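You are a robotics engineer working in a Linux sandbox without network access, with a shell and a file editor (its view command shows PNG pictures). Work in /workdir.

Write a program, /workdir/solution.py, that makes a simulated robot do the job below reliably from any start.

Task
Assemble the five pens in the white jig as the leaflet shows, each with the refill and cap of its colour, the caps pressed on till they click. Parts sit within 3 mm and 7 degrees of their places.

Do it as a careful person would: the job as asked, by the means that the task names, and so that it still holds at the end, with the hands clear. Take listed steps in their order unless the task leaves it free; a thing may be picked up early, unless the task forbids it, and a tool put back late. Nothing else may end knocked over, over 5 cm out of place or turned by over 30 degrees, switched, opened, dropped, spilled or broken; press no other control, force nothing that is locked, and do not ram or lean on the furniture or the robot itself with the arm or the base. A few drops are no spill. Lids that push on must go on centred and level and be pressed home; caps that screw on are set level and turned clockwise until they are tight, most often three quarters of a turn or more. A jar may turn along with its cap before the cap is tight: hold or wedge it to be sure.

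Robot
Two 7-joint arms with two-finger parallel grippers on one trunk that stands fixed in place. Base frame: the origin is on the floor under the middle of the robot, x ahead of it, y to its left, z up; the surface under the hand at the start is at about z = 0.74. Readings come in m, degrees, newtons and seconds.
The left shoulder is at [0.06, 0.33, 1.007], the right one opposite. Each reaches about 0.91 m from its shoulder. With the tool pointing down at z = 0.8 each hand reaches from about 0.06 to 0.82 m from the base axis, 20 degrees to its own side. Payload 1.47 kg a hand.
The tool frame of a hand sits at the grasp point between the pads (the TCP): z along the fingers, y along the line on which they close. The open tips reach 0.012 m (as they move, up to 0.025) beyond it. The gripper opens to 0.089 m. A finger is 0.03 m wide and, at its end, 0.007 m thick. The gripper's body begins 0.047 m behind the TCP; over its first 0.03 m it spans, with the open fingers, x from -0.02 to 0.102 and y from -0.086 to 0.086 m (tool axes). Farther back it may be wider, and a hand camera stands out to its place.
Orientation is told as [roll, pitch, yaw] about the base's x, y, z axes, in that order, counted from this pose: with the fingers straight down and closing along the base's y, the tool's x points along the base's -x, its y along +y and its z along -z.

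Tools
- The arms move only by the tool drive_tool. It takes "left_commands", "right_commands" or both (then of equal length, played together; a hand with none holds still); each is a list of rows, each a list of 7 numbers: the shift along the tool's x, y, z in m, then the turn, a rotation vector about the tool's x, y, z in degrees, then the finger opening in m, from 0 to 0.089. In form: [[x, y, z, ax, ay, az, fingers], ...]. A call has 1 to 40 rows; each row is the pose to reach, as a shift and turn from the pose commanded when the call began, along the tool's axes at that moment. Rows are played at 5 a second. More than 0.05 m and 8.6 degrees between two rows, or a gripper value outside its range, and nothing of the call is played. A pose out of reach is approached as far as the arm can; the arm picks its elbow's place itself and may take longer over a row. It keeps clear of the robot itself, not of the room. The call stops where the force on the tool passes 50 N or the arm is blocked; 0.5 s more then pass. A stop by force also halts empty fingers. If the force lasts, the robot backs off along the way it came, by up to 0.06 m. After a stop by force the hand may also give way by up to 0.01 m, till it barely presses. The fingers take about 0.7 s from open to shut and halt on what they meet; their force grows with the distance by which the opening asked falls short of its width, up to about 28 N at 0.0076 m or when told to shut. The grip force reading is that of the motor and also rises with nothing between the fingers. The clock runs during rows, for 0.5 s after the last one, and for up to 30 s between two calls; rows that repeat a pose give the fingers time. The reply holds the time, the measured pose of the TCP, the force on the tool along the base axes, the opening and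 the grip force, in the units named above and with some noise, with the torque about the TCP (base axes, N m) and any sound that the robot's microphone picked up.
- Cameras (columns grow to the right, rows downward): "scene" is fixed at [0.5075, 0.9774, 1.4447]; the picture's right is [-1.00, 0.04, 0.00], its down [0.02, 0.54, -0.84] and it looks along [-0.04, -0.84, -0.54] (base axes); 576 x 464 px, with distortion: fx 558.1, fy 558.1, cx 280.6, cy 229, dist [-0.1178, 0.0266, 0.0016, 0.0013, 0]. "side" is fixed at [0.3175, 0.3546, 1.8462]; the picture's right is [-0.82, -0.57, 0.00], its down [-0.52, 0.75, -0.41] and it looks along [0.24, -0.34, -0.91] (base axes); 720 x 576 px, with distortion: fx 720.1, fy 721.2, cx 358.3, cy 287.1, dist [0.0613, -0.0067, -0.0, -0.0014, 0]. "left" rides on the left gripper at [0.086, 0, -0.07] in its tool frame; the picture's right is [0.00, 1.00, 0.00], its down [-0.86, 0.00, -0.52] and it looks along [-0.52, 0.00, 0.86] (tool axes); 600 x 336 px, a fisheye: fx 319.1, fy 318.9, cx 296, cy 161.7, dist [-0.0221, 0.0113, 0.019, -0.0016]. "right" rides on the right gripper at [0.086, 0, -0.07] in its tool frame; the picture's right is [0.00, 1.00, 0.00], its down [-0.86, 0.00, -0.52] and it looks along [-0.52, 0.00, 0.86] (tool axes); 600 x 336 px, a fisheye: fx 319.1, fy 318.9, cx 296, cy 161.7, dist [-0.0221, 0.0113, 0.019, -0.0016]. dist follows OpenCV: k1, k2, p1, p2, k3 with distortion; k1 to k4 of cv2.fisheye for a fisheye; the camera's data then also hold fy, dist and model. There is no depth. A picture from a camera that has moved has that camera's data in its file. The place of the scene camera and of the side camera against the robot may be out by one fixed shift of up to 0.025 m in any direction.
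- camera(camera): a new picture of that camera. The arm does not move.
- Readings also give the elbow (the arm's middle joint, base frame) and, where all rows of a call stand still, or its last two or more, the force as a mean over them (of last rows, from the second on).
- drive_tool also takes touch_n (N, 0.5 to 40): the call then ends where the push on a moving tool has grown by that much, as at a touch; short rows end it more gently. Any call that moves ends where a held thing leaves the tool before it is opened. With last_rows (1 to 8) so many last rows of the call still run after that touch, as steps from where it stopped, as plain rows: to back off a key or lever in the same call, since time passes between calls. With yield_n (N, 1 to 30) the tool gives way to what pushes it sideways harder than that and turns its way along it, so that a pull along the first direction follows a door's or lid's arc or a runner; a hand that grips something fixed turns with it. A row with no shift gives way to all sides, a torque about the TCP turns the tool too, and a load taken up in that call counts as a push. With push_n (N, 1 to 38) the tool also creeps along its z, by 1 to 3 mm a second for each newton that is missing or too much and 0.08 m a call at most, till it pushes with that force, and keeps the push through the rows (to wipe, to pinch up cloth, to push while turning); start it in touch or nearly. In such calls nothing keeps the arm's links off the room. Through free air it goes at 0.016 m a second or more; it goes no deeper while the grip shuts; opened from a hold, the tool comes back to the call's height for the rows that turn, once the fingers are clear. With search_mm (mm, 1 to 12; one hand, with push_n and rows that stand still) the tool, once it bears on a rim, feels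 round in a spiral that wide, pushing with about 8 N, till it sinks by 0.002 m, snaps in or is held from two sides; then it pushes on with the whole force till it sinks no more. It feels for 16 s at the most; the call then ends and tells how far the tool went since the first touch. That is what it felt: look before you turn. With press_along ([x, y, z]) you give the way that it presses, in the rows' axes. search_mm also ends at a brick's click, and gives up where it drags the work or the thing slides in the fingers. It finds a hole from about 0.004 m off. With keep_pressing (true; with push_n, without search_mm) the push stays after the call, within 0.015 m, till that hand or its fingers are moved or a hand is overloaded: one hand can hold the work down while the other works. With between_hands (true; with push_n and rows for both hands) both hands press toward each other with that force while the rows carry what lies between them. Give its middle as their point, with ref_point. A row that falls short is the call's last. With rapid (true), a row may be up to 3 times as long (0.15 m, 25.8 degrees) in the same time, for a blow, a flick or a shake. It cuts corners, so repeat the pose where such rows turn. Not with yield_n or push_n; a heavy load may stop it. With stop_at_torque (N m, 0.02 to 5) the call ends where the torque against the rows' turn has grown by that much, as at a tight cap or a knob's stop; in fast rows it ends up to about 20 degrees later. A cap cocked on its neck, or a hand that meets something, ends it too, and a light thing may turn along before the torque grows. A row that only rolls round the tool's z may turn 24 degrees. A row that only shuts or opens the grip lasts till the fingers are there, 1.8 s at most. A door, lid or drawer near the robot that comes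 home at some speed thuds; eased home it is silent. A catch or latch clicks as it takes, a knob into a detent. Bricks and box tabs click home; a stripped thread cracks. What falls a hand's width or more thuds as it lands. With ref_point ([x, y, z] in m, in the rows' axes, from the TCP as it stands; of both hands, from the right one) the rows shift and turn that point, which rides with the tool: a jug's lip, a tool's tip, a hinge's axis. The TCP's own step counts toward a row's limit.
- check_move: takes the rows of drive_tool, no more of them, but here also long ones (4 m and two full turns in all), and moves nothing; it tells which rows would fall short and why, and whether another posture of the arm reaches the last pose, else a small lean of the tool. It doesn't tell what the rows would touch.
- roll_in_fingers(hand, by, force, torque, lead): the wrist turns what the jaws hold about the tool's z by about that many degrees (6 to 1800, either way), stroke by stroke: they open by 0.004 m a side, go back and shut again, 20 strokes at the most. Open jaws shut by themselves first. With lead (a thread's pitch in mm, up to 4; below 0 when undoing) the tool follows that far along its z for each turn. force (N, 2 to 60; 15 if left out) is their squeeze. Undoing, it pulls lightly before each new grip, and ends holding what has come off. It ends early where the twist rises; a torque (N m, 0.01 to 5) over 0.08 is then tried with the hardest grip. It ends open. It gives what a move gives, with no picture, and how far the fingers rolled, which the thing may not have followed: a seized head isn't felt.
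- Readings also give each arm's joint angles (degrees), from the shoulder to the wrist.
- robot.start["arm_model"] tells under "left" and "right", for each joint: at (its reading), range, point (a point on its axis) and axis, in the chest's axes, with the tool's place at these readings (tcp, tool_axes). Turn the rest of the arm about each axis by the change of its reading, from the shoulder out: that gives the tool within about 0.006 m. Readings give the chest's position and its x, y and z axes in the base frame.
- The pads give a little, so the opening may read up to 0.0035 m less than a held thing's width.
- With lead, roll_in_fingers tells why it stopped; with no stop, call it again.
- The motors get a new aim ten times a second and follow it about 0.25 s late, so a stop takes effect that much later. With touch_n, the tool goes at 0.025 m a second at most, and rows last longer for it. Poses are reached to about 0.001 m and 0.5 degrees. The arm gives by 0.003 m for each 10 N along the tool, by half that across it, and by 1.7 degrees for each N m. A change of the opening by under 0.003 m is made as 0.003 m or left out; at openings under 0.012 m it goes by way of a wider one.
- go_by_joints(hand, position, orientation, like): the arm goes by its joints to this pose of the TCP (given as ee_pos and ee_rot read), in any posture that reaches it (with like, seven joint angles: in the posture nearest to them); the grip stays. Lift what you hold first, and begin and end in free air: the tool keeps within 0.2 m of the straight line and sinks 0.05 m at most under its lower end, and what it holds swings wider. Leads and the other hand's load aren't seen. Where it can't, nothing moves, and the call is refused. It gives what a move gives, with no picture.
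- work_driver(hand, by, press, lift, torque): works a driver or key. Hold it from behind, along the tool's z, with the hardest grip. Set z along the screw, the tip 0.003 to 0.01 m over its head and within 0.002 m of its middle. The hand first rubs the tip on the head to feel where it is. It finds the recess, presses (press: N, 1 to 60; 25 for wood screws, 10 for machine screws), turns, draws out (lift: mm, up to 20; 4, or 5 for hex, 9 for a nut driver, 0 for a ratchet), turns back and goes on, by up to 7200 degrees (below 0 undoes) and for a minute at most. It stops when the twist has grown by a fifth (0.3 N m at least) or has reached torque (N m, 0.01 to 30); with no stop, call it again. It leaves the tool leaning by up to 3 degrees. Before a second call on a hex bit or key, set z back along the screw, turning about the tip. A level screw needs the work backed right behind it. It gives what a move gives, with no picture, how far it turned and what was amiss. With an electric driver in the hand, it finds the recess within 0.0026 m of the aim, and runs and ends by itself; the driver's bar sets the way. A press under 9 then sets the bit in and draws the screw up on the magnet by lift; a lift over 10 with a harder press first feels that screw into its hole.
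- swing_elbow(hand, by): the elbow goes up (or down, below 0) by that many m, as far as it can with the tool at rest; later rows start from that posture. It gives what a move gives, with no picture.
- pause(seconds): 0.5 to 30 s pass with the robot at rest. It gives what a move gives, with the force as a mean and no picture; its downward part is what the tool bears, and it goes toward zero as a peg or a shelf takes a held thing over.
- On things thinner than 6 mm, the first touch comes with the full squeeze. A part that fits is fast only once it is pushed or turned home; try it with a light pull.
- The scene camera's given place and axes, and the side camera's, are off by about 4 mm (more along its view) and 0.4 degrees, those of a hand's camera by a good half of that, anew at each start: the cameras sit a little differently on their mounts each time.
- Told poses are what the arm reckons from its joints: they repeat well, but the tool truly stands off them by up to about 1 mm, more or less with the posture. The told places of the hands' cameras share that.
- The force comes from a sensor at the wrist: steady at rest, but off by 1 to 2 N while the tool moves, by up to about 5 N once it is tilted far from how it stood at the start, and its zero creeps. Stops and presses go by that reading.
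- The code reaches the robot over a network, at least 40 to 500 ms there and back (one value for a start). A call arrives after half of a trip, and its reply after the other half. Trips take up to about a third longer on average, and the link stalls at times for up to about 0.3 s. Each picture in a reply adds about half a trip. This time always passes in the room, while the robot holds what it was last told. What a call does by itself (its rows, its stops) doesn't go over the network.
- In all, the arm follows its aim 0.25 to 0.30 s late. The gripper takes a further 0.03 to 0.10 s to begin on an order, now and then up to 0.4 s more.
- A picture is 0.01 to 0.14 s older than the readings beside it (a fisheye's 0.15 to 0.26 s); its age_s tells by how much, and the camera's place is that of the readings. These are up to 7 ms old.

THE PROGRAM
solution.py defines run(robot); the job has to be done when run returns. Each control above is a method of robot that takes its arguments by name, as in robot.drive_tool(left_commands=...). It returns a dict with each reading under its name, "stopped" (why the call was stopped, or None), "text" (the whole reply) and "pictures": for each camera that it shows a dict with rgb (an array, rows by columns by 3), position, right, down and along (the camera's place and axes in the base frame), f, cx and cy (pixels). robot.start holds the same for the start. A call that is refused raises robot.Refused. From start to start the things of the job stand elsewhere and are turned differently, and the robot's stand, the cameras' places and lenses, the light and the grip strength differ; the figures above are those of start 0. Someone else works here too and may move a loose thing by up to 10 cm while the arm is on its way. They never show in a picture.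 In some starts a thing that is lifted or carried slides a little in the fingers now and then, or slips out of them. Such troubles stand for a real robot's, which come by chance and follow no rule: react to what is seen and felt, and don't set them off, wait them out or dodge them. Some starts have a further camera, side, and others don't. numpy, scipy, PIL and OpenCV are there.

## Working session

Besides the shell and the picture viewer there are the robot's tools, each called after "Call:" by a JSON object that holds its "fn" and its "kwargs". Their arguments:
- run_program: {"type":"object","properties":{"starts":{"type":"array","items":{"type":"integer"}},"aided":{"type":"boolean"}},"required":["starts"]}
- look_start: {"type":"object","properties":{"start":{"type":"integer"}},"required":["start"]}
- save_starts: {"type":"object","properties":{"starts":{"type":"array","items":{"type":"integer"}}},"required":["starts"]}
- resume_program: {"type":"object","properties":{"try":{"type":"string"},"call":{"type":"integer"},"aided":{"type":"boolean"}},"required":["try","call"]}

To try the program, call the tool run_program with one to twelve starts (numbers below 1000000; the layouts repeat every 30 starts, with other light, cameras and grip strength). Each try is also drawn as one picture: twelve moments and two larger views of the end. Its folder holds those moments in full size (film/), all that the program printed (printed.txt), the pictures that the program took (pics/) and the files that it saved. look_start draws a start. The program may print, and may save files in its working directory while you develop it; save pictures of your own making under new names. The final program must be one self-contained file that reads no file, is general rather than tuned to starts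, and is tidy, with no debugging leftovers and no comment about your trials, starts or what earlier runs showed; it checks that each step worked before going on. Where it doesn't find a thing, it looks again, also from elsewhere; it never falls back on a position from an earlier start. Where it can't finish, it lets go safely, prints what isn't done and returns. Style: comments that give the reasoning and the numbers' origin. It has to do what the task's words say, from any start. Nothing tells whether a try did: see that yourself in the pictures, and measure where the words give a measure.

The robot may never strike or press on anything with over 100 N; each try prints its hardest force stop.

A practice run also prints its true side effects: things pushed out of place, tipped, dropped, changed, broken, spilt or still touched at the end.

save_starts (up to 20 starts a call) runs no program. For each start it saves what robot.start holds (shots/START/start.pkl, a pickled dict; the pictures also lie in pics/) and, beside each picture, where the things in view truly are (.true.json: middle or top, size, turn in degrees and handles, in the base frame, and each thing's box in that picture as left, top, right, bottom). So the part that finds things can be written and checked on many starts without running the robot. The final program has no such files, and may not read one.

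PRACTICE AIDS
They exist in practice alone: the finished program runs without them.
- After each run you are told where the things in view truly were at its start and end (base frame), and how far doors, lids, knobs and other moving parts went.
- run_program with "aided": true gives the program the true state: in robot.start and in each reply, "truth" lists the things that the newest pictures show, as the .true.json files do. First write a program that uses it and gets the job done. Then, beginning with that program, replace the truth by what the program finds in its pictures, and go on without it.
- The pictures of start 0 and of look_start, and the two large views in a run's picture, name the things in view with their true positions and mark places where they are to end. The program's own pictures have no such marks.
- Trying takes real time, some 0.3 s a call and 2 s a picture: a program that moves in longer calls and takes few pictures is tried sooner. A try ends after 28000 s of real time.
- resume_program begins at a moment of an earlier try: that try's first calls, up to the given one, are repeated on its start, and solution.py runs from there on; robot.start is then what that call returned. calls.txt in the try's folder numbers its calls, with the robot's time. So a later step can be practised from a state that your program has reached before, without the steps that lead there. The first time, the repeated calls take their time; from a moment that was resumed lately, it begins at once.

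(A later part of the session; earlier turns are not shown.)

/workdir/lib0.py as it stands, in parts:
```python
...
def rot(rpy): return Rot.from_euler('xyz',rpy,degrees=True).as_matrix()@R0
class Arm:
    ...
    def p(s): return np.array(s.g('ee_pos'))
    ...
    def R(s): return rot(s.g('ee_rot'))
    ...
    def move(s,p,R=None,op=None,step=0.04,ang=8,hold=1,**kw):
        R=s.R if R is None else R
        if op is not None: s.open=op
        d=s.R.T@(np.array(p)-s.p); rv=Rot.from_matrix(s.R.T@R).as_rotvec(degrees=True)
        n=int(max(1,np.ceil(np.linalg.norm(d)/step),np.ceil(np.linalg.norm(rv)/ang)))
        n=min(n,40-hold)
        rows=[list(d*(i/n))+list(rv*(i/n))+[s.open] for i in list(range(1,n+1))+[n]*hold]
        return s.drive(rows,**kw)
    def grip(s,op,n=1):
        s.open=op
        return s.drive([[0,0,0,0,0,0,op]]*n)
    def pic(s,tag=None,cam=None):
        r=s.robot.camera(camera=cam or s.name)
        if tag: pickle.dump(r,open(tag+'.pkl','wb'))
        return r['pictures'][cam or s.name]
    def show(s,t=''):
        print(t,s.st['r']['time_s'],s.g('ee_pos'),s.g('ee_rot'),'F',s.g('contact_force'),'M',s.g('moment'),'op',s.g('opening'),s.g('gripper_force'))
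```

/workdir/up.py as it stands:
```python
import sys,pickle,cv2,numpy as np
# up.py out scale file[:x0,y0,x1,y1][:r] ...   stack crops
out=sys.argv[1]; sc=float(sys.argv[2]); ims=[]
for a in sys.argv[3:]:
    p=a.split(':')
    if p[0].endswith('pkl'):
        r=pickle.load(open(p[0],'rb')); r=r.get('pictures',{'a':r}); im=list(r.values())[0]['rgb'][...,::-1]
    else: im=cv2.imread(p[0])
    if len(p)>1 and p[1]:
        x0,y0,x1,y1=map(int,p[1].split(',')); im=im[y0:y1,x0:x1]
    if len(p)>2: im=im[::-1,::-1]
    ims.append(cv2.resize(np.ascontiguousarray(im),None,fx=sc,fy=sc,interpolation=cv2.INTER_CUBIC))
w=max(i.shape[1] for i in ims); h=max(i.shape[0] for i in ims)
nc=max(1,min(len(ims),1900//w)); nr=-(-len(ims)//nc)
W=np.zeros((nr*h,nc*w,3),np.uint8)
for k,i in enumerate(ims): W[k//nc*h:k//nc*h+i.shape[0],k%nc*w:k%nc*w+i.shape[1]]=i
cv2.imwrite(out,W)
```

View /workdir/tmp/a.png

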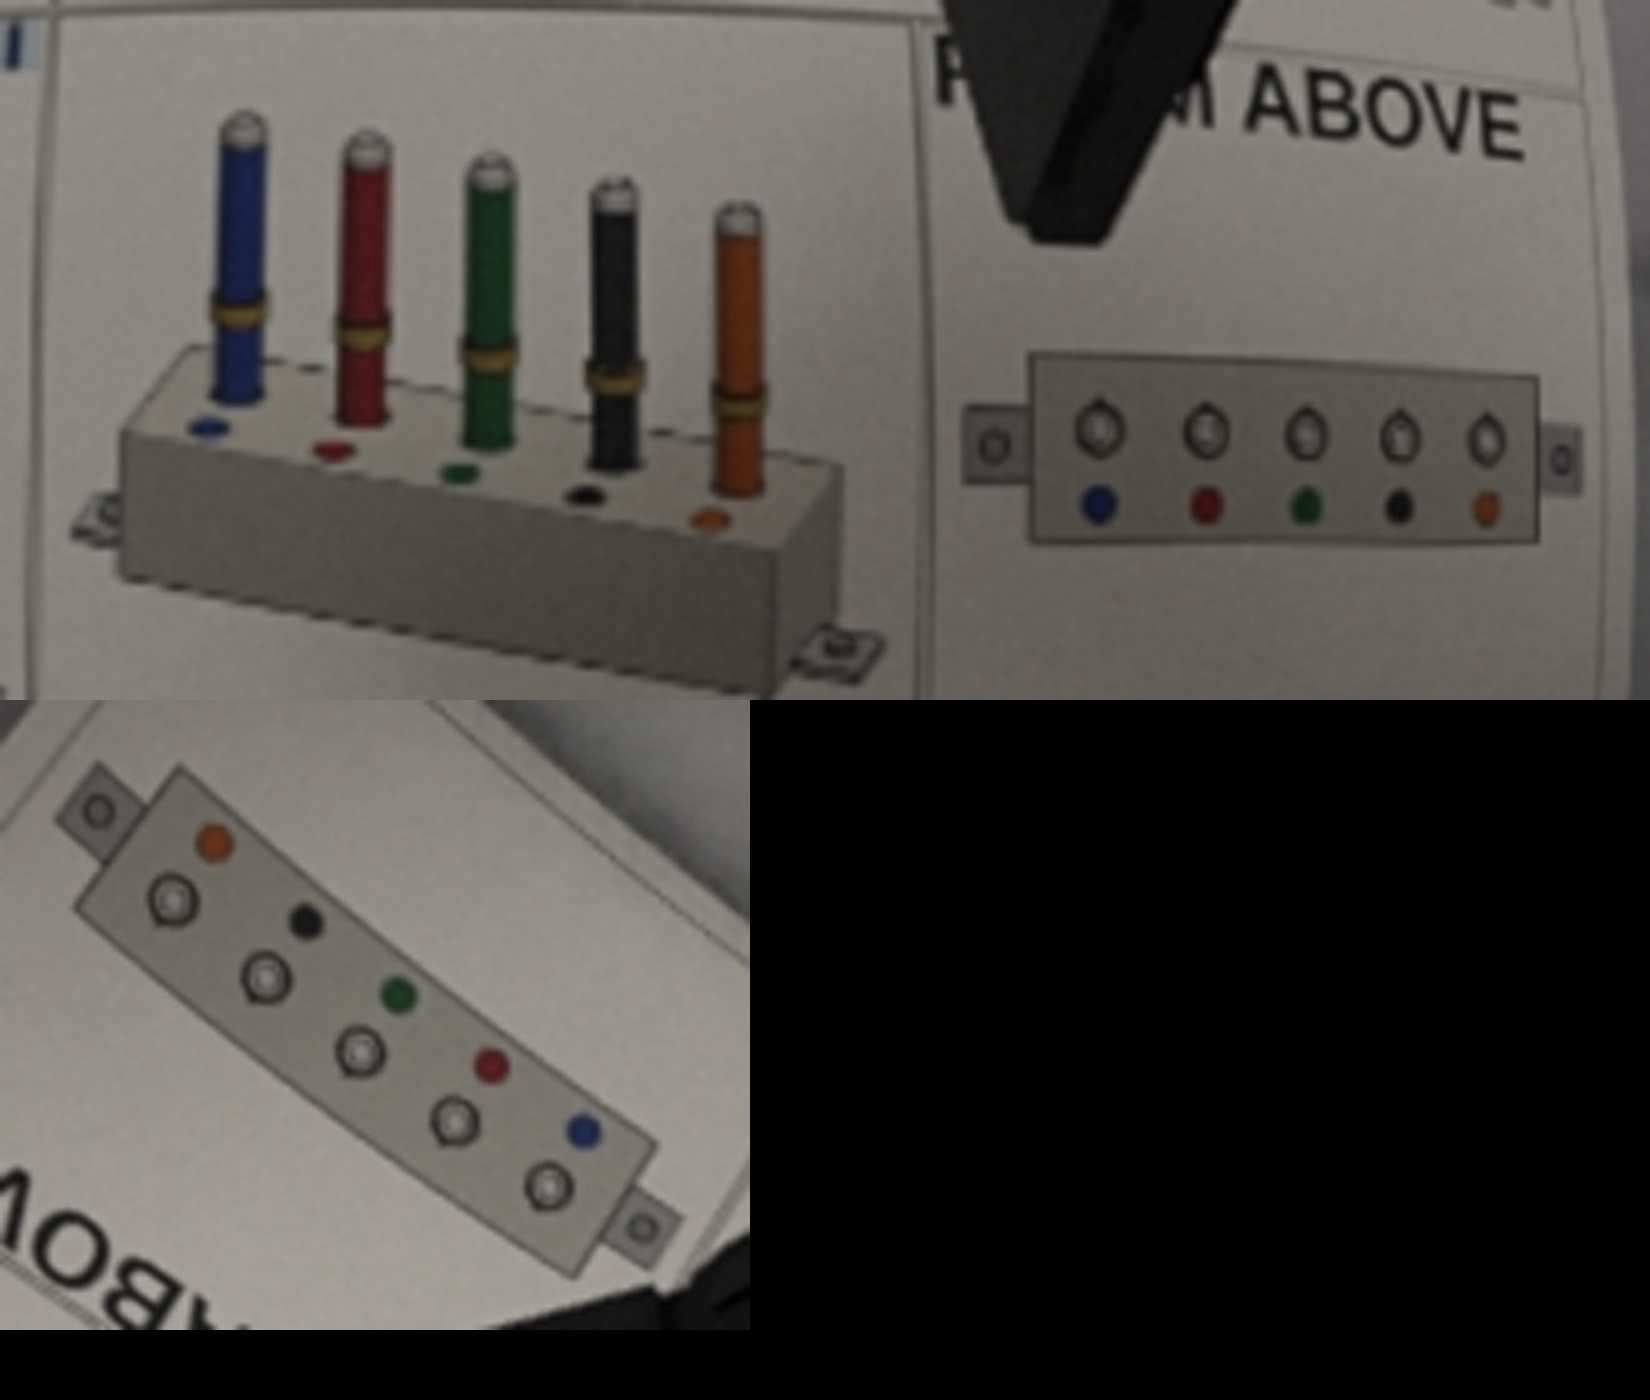

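View /workdir/runs/003_start0/film.png

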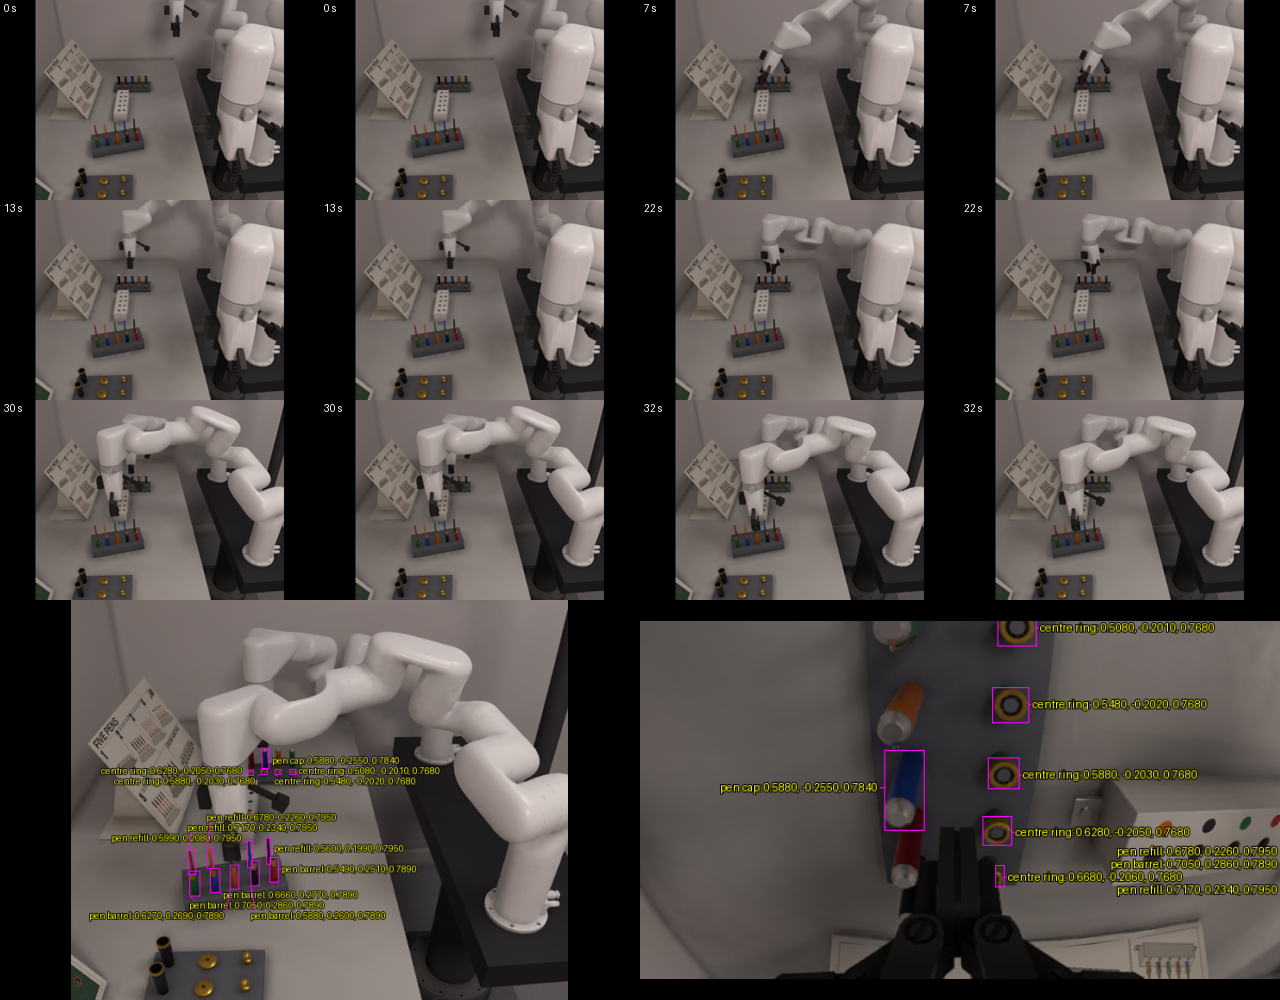

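```bash
cd /workdir; cat > cam0.py <<'EOF'
import numpy as np, cv2, pickle
class Cam:
    def __init__(s,p):
        s.p=p; s.rgb=p['rgb']; s.C=np.array(p['position'],float)
        A=np.array([p['right'],p['down'],p['along']],float); U,_,V=np.linalg.svd(A); s.A=U@V
        s.f=np.array([p['f'],p.get('fy',p['f'])]); s.c=np.array([p['cx'],p['cy']]); s.k=np.array(p.get('dist',[0]*5),float); s.fish=p.get('model')=='fisheye'
    def proj(s,P):
        q=(np.asarray(P,float)-s.C)@s.A.T; k=s.k
        if s.fish:
            r=np.hypot(q[...,0],q[...,1])+1e-12; t=np.arctan2(r,q[...,2]); t2=t*t
            d=t*(1+t2*(k[0]+t2*(k[1]+t2*(k[2]+t2*k[3]))))
            return q[...,:2]*(d/r)[...,None]*s.f+s.c
        x=q[...,0]/q[...,2]; y=q[...,1]/q[...,2]; r2=x*x+y*y; g=1+r2*(k[0]+r2*(k[1]+r2*k[4]))
        return np.stack([x*g+2*k[2]*x*y+k[3]*(r2+2*x*x),y*g+k[2]*(r2+2*y*y)+2*k[3]*x*y],-1)*s.f+s.c
    def ray(s,uv):
        m=(np.asarray(uv,float)-s.c)/s.f; k=s.k
        if s.fish:
            d=np.hypot(m[...,0],m[...,1])+1e-12; t=d.copy()
            for _ in range(10):
                t2=t*t; t=d/(1+t2*(k[0]+t2*(k[1]+t2*(k[2]+t2*k[3]))))
            q=np.concatenate([m*(np.sin(t)/d)[...,None],np.cos(t)[...,None]],-1)
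        else:
            n=cv2.undistortPoints(m.reshape(-1,1,2),np.eye(3),k).reshape(m.shape)
            q=np.concatenate([n,np.ones(m.shape[:-1]+(1,))],-1); q/=np.linalg.norm(q,axis=-1,keepdims=True)
        return q@s.A
    def onz(s,uv,z):
        d=s.ray(uv); return s.C+d*((z-s.C[2])/d[...,2])[...,None]
    def ortho(s,z,x0,x1,y0,y1,res):
        # rows: x decreasing ; cols: y decreasing (as seen from the robot)
        X,Y=np.meshgrid(np.arange(x1,x0,-res),np.arange(y1,y0,-res),indexing='ij')
        uv=s.proj(np.stack([X,Y,np.full_like(X,z)],-1)).astype(np.float32)
        return cv2.remap(s.rgb,uv[...,0],uv[...,1],cv2.INTER_CUBIC)
def load(f):
    r=pickle.load(open(f,'rb')); return Cam(list(r['pictures'].values())[0]),r
EOF
python3 - <<'EOF'
from cam0 import *
import json,glob
F='runs/003_start0/'
from scipy.optimize import least_squares
obs=[]
for n in ['jig_hi','jig_lo','leaf1','caps1']:
    c,r=load(F+n+'.pkl')
    hsv=cv2.cvtColor(c.rgb,cv2.COLOR_RGB2HSV)
    for name,P in dict(b=(0.60,0.085,0.79)).items(): pass
    m=(hsv[...,1]>110)&(hsv[...,2]>40)
    k,lab,stt,cen=cv2.connectedComponentsWithStats(m.astype(np.uint8))
    for i in range(1,k):
        P=c.onz(cen[i],0.795)
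        if stt[i,4]>30 and 0.55<P[0]<0.65 and -0.15<P[1]<0.12: print(n,cen[i].round(1),stt[i,4],P.round(4),c.rgb[lab==i].mean(0).round())
# all layouts orthophoto
ims=[]
for s in range(30):
    d=pickle.load(open(f'shots/{s}/start.pkl','rb'))
    c=Cam(d['pictures']['side']); o=c.ortho(0.79,0.3,0.95,-0.45,0.5,0.003)
    cv2.putText(o,str(s),(3,15),0,0.5,(255,255,0),1)
    ims.append(o)
W=np.vstack([np.hstack(ims[i*6:i*6+6]) for i in range(5)]); cv2.imwrite('tmp/a.png',W[...,::-1])
EOF
```

```text
jig_hi [186.3 172.4] 90 [ 0.6106 -0.0964  0.795 ] [132.  71.  34.]
jig_hi [273.  172.9] 80 [ 0.6106 -0.0194  0.795 ] [28. 74. 43.]
jig_hi [318.4 172.7] 98 [0.6104 0.0189 0.795 ] [114.  35.  37.]
jig_hi [363.  172.5] 88 [0.6103 0.0572 0.795 ] [ 36.  54. 113.]
jig_lo [257.8 151.3] 277 [ 0.6106 -0.0189  0.795 ] [24. 69. 40.]
jig_lo [333.8 151. ] 307 [0.6104 0.0184 0.795 ] [110.  31.  34.]
jig_lo [405.4 151.4] 255 [0.6104 0.0556 0.795 ] [ 33.  51. 109.]
jig_lo [124.8 152.3] 218 [ 0.6107 -0.0935  0.795 ] [132.  69.  29.]
leaf1 [330.3  21.3] 207 [ 0.6132 -0.0213  0.795 ] [22. 63. 36.]
leaf1 [193.1  25.8] 228 [ 0.6133 -0.0972  0.795 ] [105.  54.  22.]
leaf1 [397.1  25.5] 206 [0.6131 0.0165 0.795 ] [99. 28. 30.]
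leaf1 [455.9  32.6] 156 [0.6131 0.0542 0.795 ] [30. 46. 99.]
caps1 [466.8 161.2] 123 [ 0.6097 -0.1067  0.795 ] [140.  77.  39.]
caps1 [539.4 161.1] 49 [ 0.6096 -0.0311  0.795 ] [35. 77. 48.]
caps1 [567.5 161. ] 48 [0.6095 0.0065 0.795 ] [116.  44.  46.]
caps1 [591.6 160.7] 33 [0.6092 0.044  0.795 ] [ 45.  59. 112.]
```

View /workdir/tmp/a.png

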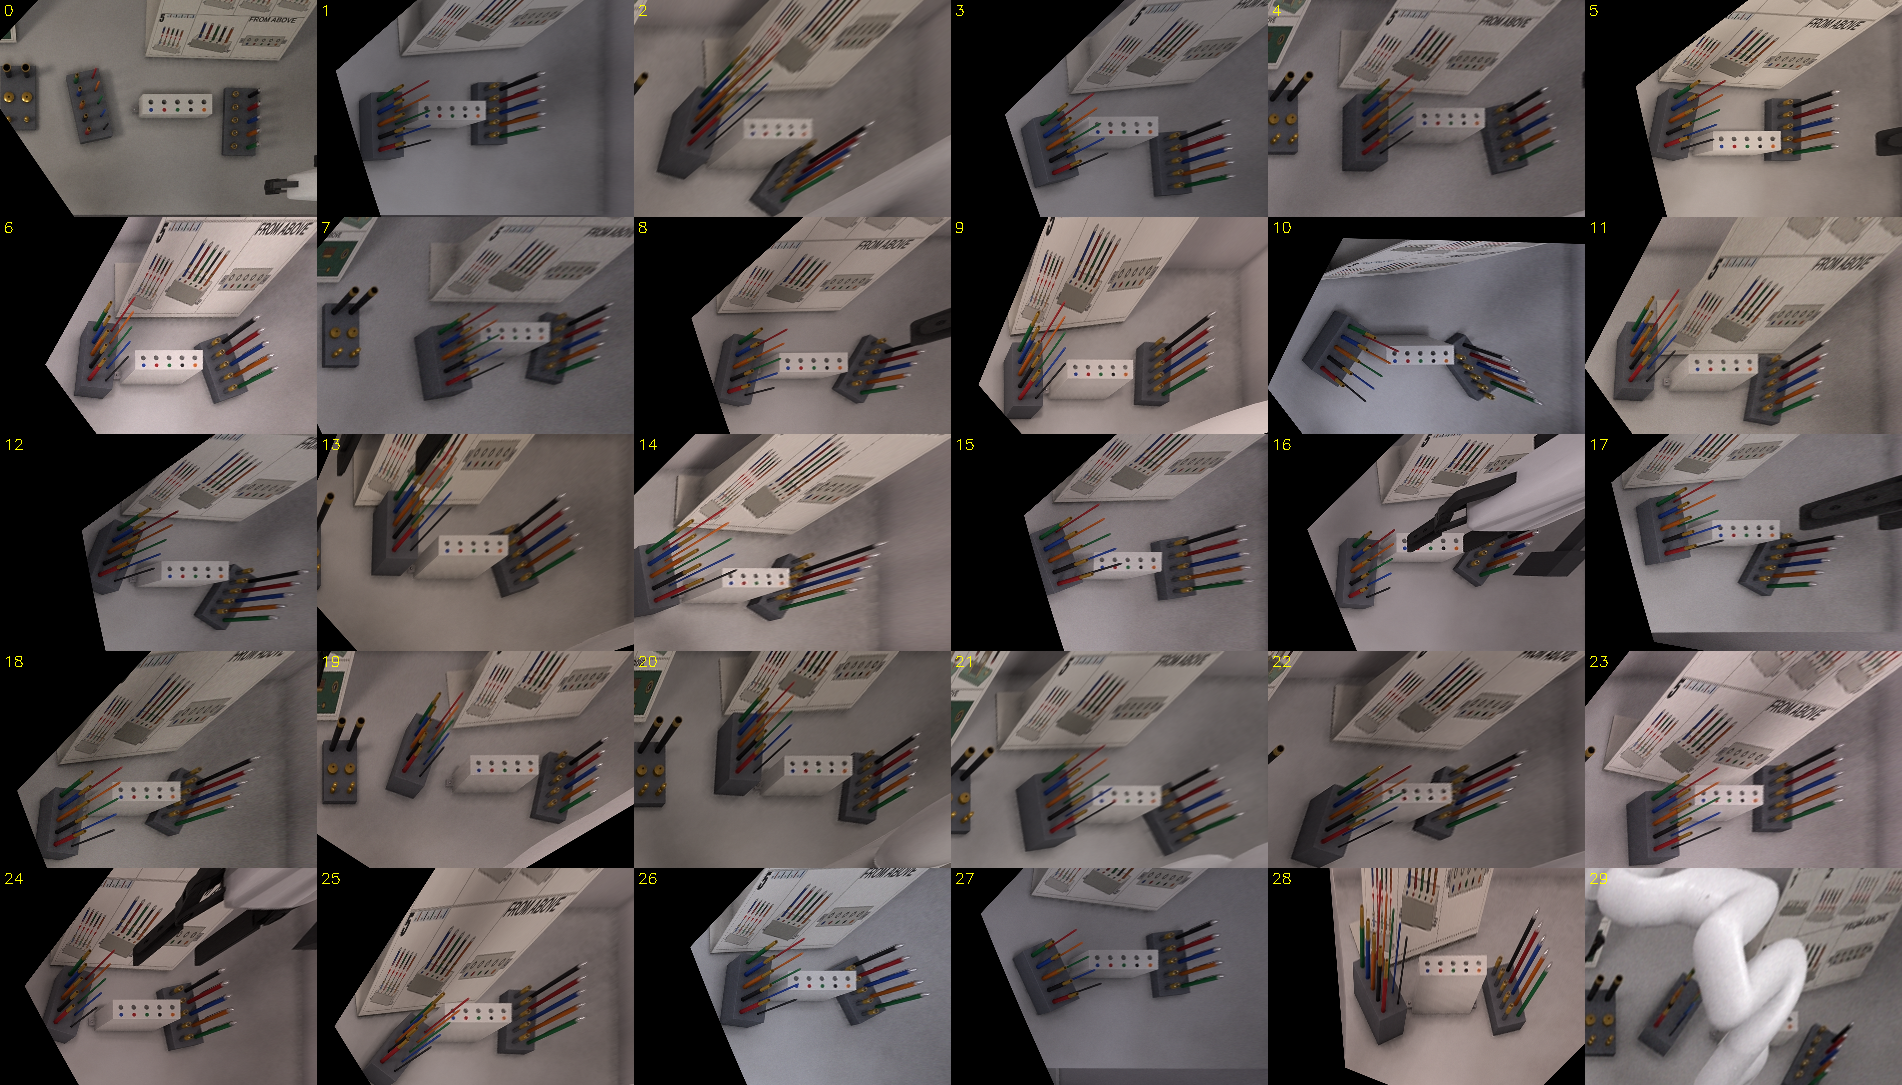

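```bash
cd /workdir; cat lib0.py > solution.py; cat >> solution.py <<'EOF'
def run(robot):
    st={'r':robot.start}
    L=Arm(robot,'left',st); R=Arm(robot,'right',st)
    Z=rot([0,0,0])
    L.move([0.48,0.10,0.9],Z,op=0.014)
    for op in (0.014,0.006,0.03):
        L.move([0.48,0.10,0.775],Z,op=op); L.show()
        r=L.move([0.48,0.10,0.755],Z,touch_n=2,step=0.001); L.show('table %f'%op)
    print(r['text'])
    L.move([0.48,0.10,0.9],Z,op=0.014)
    L.move([0.61,0.04,0.9],Z); L.move([0.61,0.04,0.825],Z)
    L.move([0.61,0.04,0.80],Z,touch_n=2,step=0.001); L.show('jig')
    L.move([0.61,0.04,0.93],Z,op=0.03)
    Y=rot([0,0,12])
    L.move([0.549,0.251,0.93],Y); L.move([0.549,0.251,0.88],Y);L.pic('b0')
    L.move([0.549,0.251,0.825],Y); L.move([0.549,0.251,0.825],Y); L.show(); L.pic('b1')
    L.grip(0.0); L.show(); L.pic('b2')
    L.move([0.549,0.251,0.90],Y,step=0.015); L.show(); L.pic('b3')
    L.move([0.549,0.251,1.05],Y); L.move([0.5,0.10,1.05],Z); L.pic('b4')
    R.move([0.50,-0.10,1.02],rot([80,0,0]),op=0.0); R.show()
    R.move([0.556,0.06,1.0],rot([90,0,0]),op=0.0); R.show(); R.pic('b5')
    R.move([0.556,0.075,0.985],rot([90,0,0]),op=0.0); R.show(); R.pic('b6')
    R.move([0.556,0.0,0.985],rot([90,0,0]),op=0.0)
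    L.move([0.549,0.251,1.0],Y); L.move([0.549,0.251,0.88],Y); L.move([0.549,0.251,0.88],Y); L.move([0.549,0.251,0.8255],Y,touch_n=5,step=0.005); L.show()
    L.grip(0.03); L.move([0.549,0.251,0.9],Y)
    L.move([0.599,0.208,0.9],Y,op=0.02);L.move([0.599,0.208,0.845],Y);L.move([0.599,0.208,0.845],Y); L.pic('r1')
    L.grip(0.0); L.show(); L.pic('r2')
    L.move([0.599,0.208,0.92],Y,step=0.015); L.show(); L.pic('r3')
    L.move([0.599,0.208,1.05],Y); L.move([0.5,0.10,1.07],Z); L.pic('r4')
    R.move([0.556,0.06,1.0],rot([90,0,0]),op=0.0); R.show(); R.pic('r5')
    R.move([0.556,0.075,0.985],rot([90,0,0]),op=0.0); R.show(); R.pic('r6')
    R.move([0.556,0.0,0.985],rot([90,0,0]),op=0.0)
EOF
```

```text
(no output)
```

Call:
{"fn": "run_program", "kwargs": {"starts": [0], "aided": true}}

```text
start 0: the program ran to its end; ended at 76 s after 53 calls; force stops 0; side effects: refill blue is still touched; picture: runs/004_start0/film.png
truly, at the start (base frame, m): pen barrel middle [0.666, 0.277, 0.789], turned -78.0 degrees; pen refill middle [0.599, 0.208, 0.795], turned -78.0 degrees; centre ring middle [0.508, -0.201, 0.768], turned -92.0 degrees; pen barrel middle [0.549, 0.251, 0.789], turned -78.0 degrees; pen refill middle [0.717, 0.234, 0.795], turned -78.0 degrees; centre ring middle [0.548, -0.202, 0.768], turned -92.0 degrees; pen barrel middle [0.705, 0.286, 0.789], turned -78.0 degrees; pen refill middle [0.638, 0.217, 0.795], turned -78.0 degrees; centre ring middle [0.588, -0.203, 0.768], turned -92.0 degrees; pen barrel middle [0.588, 0.26, 0.789], turned -78.0 degrees; pen refill middle [0.56, 0.199, 0.795], turned -78.0 degrees; centre ring middle [0.628, -0.205, 0.768], turned -92.0 degrees; pen barrel middle [0.627, 0.269, 0.789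], turned -78.0 degrees; pen refill middle [0.678, 0.226, 0.795], turned -78.0 degrees; centre ring middle [0.668, -0.206, 0.768], turned -92.0 degrees; pen cap middle [0.588, -0.255, 0.784], turned -92.0 degrees
truly, at the end (base frame, m): pen barrel middle [0.666, 0.277, 0.789], turned -78.0 degrees; pen refill middle [0.501, 0.099, 1.02], turned -89.0 degrees; centre ring middle [0.508, -0.201, 0.768], turned -92.0 degrees; pen barrel middle [0.548, 0.251, 0.789], turned -77.0 degrees; pen refill middle [0.716, 0.234, 0.795], turned -78.0 degrees; centre ring middle [0.548, -0.202, 0.768], turned -92.0 degrees; pen barrel middle [0.705, 0.286, 0.789], turned -78.0 degrees; pen refill middle [0.638, 0.217, 0.795], turned -78.0 degrees; centre ring middle [0.588, -0.203, 0.768], turned -92.0 degrees; pen barrel middle [0.588, 0.26, 0.789], turned -78.0 degrees; pen refill middle [0.56, 0.199, 0.795], turned -78.0 degrees; centre ring middle [0.628, -0.205, 0.768], turned -92.0 degrees; pen barrel middle [0.627, 0.268, 0.789], turned -78.0 degrees; pen refill middle [0.678, 0.226, 0.795], turned -78.0 degrees; centre ring middle [0.668, -0.206, 0.768], turned -92.0 degrees; pen cap middle [0.588, -0.255, 0.784], turned -92.0 degrees
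0, 0.1, -0.1] F [0.0, 0.1, -0.3] M [0.01, 0.0, 0.0] op 0.0299 0.1
time_s: 17.6
left_ee_pos: [0.4801, 0.1005, 0.7646]
left_ee_rot: [0.0, 0.1, -0.1]
left_contact_force: [0.0, 0.1, -0.3]
left_moment: [0.01, 0.0, 0.0]
left_opening: 0.0299
left_gripper_force: 0.1
left_joint angles: [-85.6, -54.2, 108.9, 121.4, 64.7, 58.2, 166.4]
left_elbow: [0.0901, 0.0789, 1.1641]
right_ee_pos: [0.3606, -0.1527, 1.1009]
right_ee_rot: [0.0, 0.0, 0.0]
right_contact_force: [0.1, 0.2, 0.1]
right_moment: [-0.01, 0.01, 0.0]
right_opening: 0.0887
right_gripper_force: 0.1
right_joint angles: [64.9, -28.1, -25.5, 118.4, -11.7, 87.4, -137.4]
right_elbow: [0.0401, -0.4269, 1.2879]
left joints allow a turn about the tool's z of: [360.0, -10.0]
chest position: [-0.0001, -0.0002, 1.0071]
chest axes: [[1.0, 0.0, 0.0], [0.0, 1.0, 0.0], [0.0, 0.0, 1.0]]
stopped in row 12 (left hand): the force on the tool changed by as much as was asked; the commanded pose now lies on the row's line, as far along as the tool got
stopped stopped in row 13 (left hand): the force on the tool changed by as much as was asked; the commanded pose now lies on the row's line, as far along as the tool got
jig 25.6 [0.6098, 0.0402, 0.8148] [0.0, 0.0, -0.1] F [-0.3, 0.1, 0.7] M [-0.02, -0.03, -0.01] op 0.0139 0.1
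 33.5 [0.5493, 0.2514, 0.8252] [-0.1, -0.1, 11.9] F [-0.1, 0.1, 0.3] M [-0.03, -0.02, -0.01] op 0.0299 0.1
 34.9 [0.5492, 0.2515, 0.8252] [-0.2, -0.1, 12.0] F [-0.2, -0.1, 0.4] M [-0.01, -0.04, -0.01] op 0.0139 28.0
 37.1 [0.5488, 0.2512, 0.9] [-0.1, 0.3, 12.0] F [-0.1, -0.2, -0.3] M [0.01, -0.03, 0.0] op 0.0139 28.4
stopped stopped in row 11 (right hand): the arm was blocked; the commanded pose is now the measured one
 44.7 [0.4765, -0.1119, 1.0357] [64.6, 0.2, 0.0] F [0.5, 0.5, 1.3] M [-0.21, 0.04, 0.09] op 0.0 18.7
 46.6 [0.556, 0.0598, 1.0002] [89.8, -0.2, 0.2] F [1.1, 0.7, 1.5] M [-0.25, 0.0, 0.17] op 0.0 18.9
 48.0 [0.5556, 0.0756, 0.9844] [90.3, 0.3, -0.3] F [1.0, 0.8, 1.5] M [-0.24, 0.0, 0.16] op 0.0 19.4
 57.5 [0.549, 0.2509, 0.8254] [0.0, -0.1, 12.1] F [0.1, -0.2, -0.3] M [0.01, 0.01, 0.0] op 0.0139 28.5
 65.3 [0.5985, 0.208, 0.8452] [0.1, 0.1, 11.8] F [-0.1, 0.5, 0.0] M [0.05, -0.02, 0.0] op 0.0055 27.3
 67.5 [0.5988, 0.2081, 0.9194] [0.0, 0.0, 11.9] F [0.0, 0.2, -0.1] M [-0.05, -0.01, -0.01] op 0.0055 26.7
 72.8 [0.556, 0.0607, 1.0007] [90.2, -0.2, 0.1] F [1.2, 0.8, 1.5] M [-0.25, 0.0, 0.19] op 0.0 19.2
 74.2 [0.5557, 0.0746, 0.9847] [89.8, 0.2, 0.0] F [1.2, 0.9, 1.5] M [-0.25, 0.0, 0.19] op 0.0 19.7
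```

```bash
cd /workdir; F=runs/004_start0; head -12 $F/printed.txt; python3 up.py tmp/a.png 1.5 $F/b0.pkl $F/b1.pkl $F/b2.pkl $F/b3.pkl $F/b4.pkl $F/b5.pkl;  python3 up.py tmp/b.png 1.5 $F/b6.pkl $F/r1.pkl $F/r2.pkl $F/r3.pkl $F/r4.pkl $F/r5.pkl
```

```text
 5.6 [0.4804, 0.1009, 0.7756] [0.0, 0.1, -0.1] F [0.1, -0.5, 0.1] M [0.06, 0.0, -0.01] op 0.0133 0.0
stopped stopped in row 13 (left hand): the force on the tool changed by as much as was asked; the commanded pose now lies on the row's line, as far along as the tool got
table 0.014000 8.9 [0.4802, 0.1003, 0.7649] [0.0, 0.1, -0.1] F [-0.3, -0.1, -0.1] M [0.01, -0.05, 0.0] op 0.0133 0.0
 10.0 [0.4797, 0.1007, 0.7747] [-0.1, -0.4, 0.4] F [-0.2, 0.1, 0.1] M [-0.03, -0.04, 0.0] op 0.0067 0.1
stopped stopped in row 13 (left hand): the force on the tool changed by as much as was asked; the commanded pose now lies on the row's line, as far along as the tool got
table 0.006000 13.3 [0.4802, 0.0996, 0.7647] [0.0, 0.1, -0.1] F [0.3, -0.6, 0.4] M [0.08, 0.05, -0.01] op 0.0067 0.0
 14.4 [0.4796, 0.0995, 0.7751] [0.0, 0.1, -0.1] F [0.2, 0.0, 0.1] M [0.0, 0.03, 0.0] op 0.0299 0.2
stopped stopped in row 12 (left hand): the force on the tool changed by as much as was asked; the commanded pose now lies on the row's line, as far along as the tool got
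table 0.030000 17.6 [0.4801, 0.1005, 0.7646] [0.0, 0.1, -0.1] F [0.0, 0.1, -0.3] M [0.01, 0.0, 0.0] op 0.0299 0.1
time_s: 17.6
left_ee_pos: [0.4801, 0.1005, 0.7646]
left_ee_rot: [0.0, 0.1, -0.1]
```

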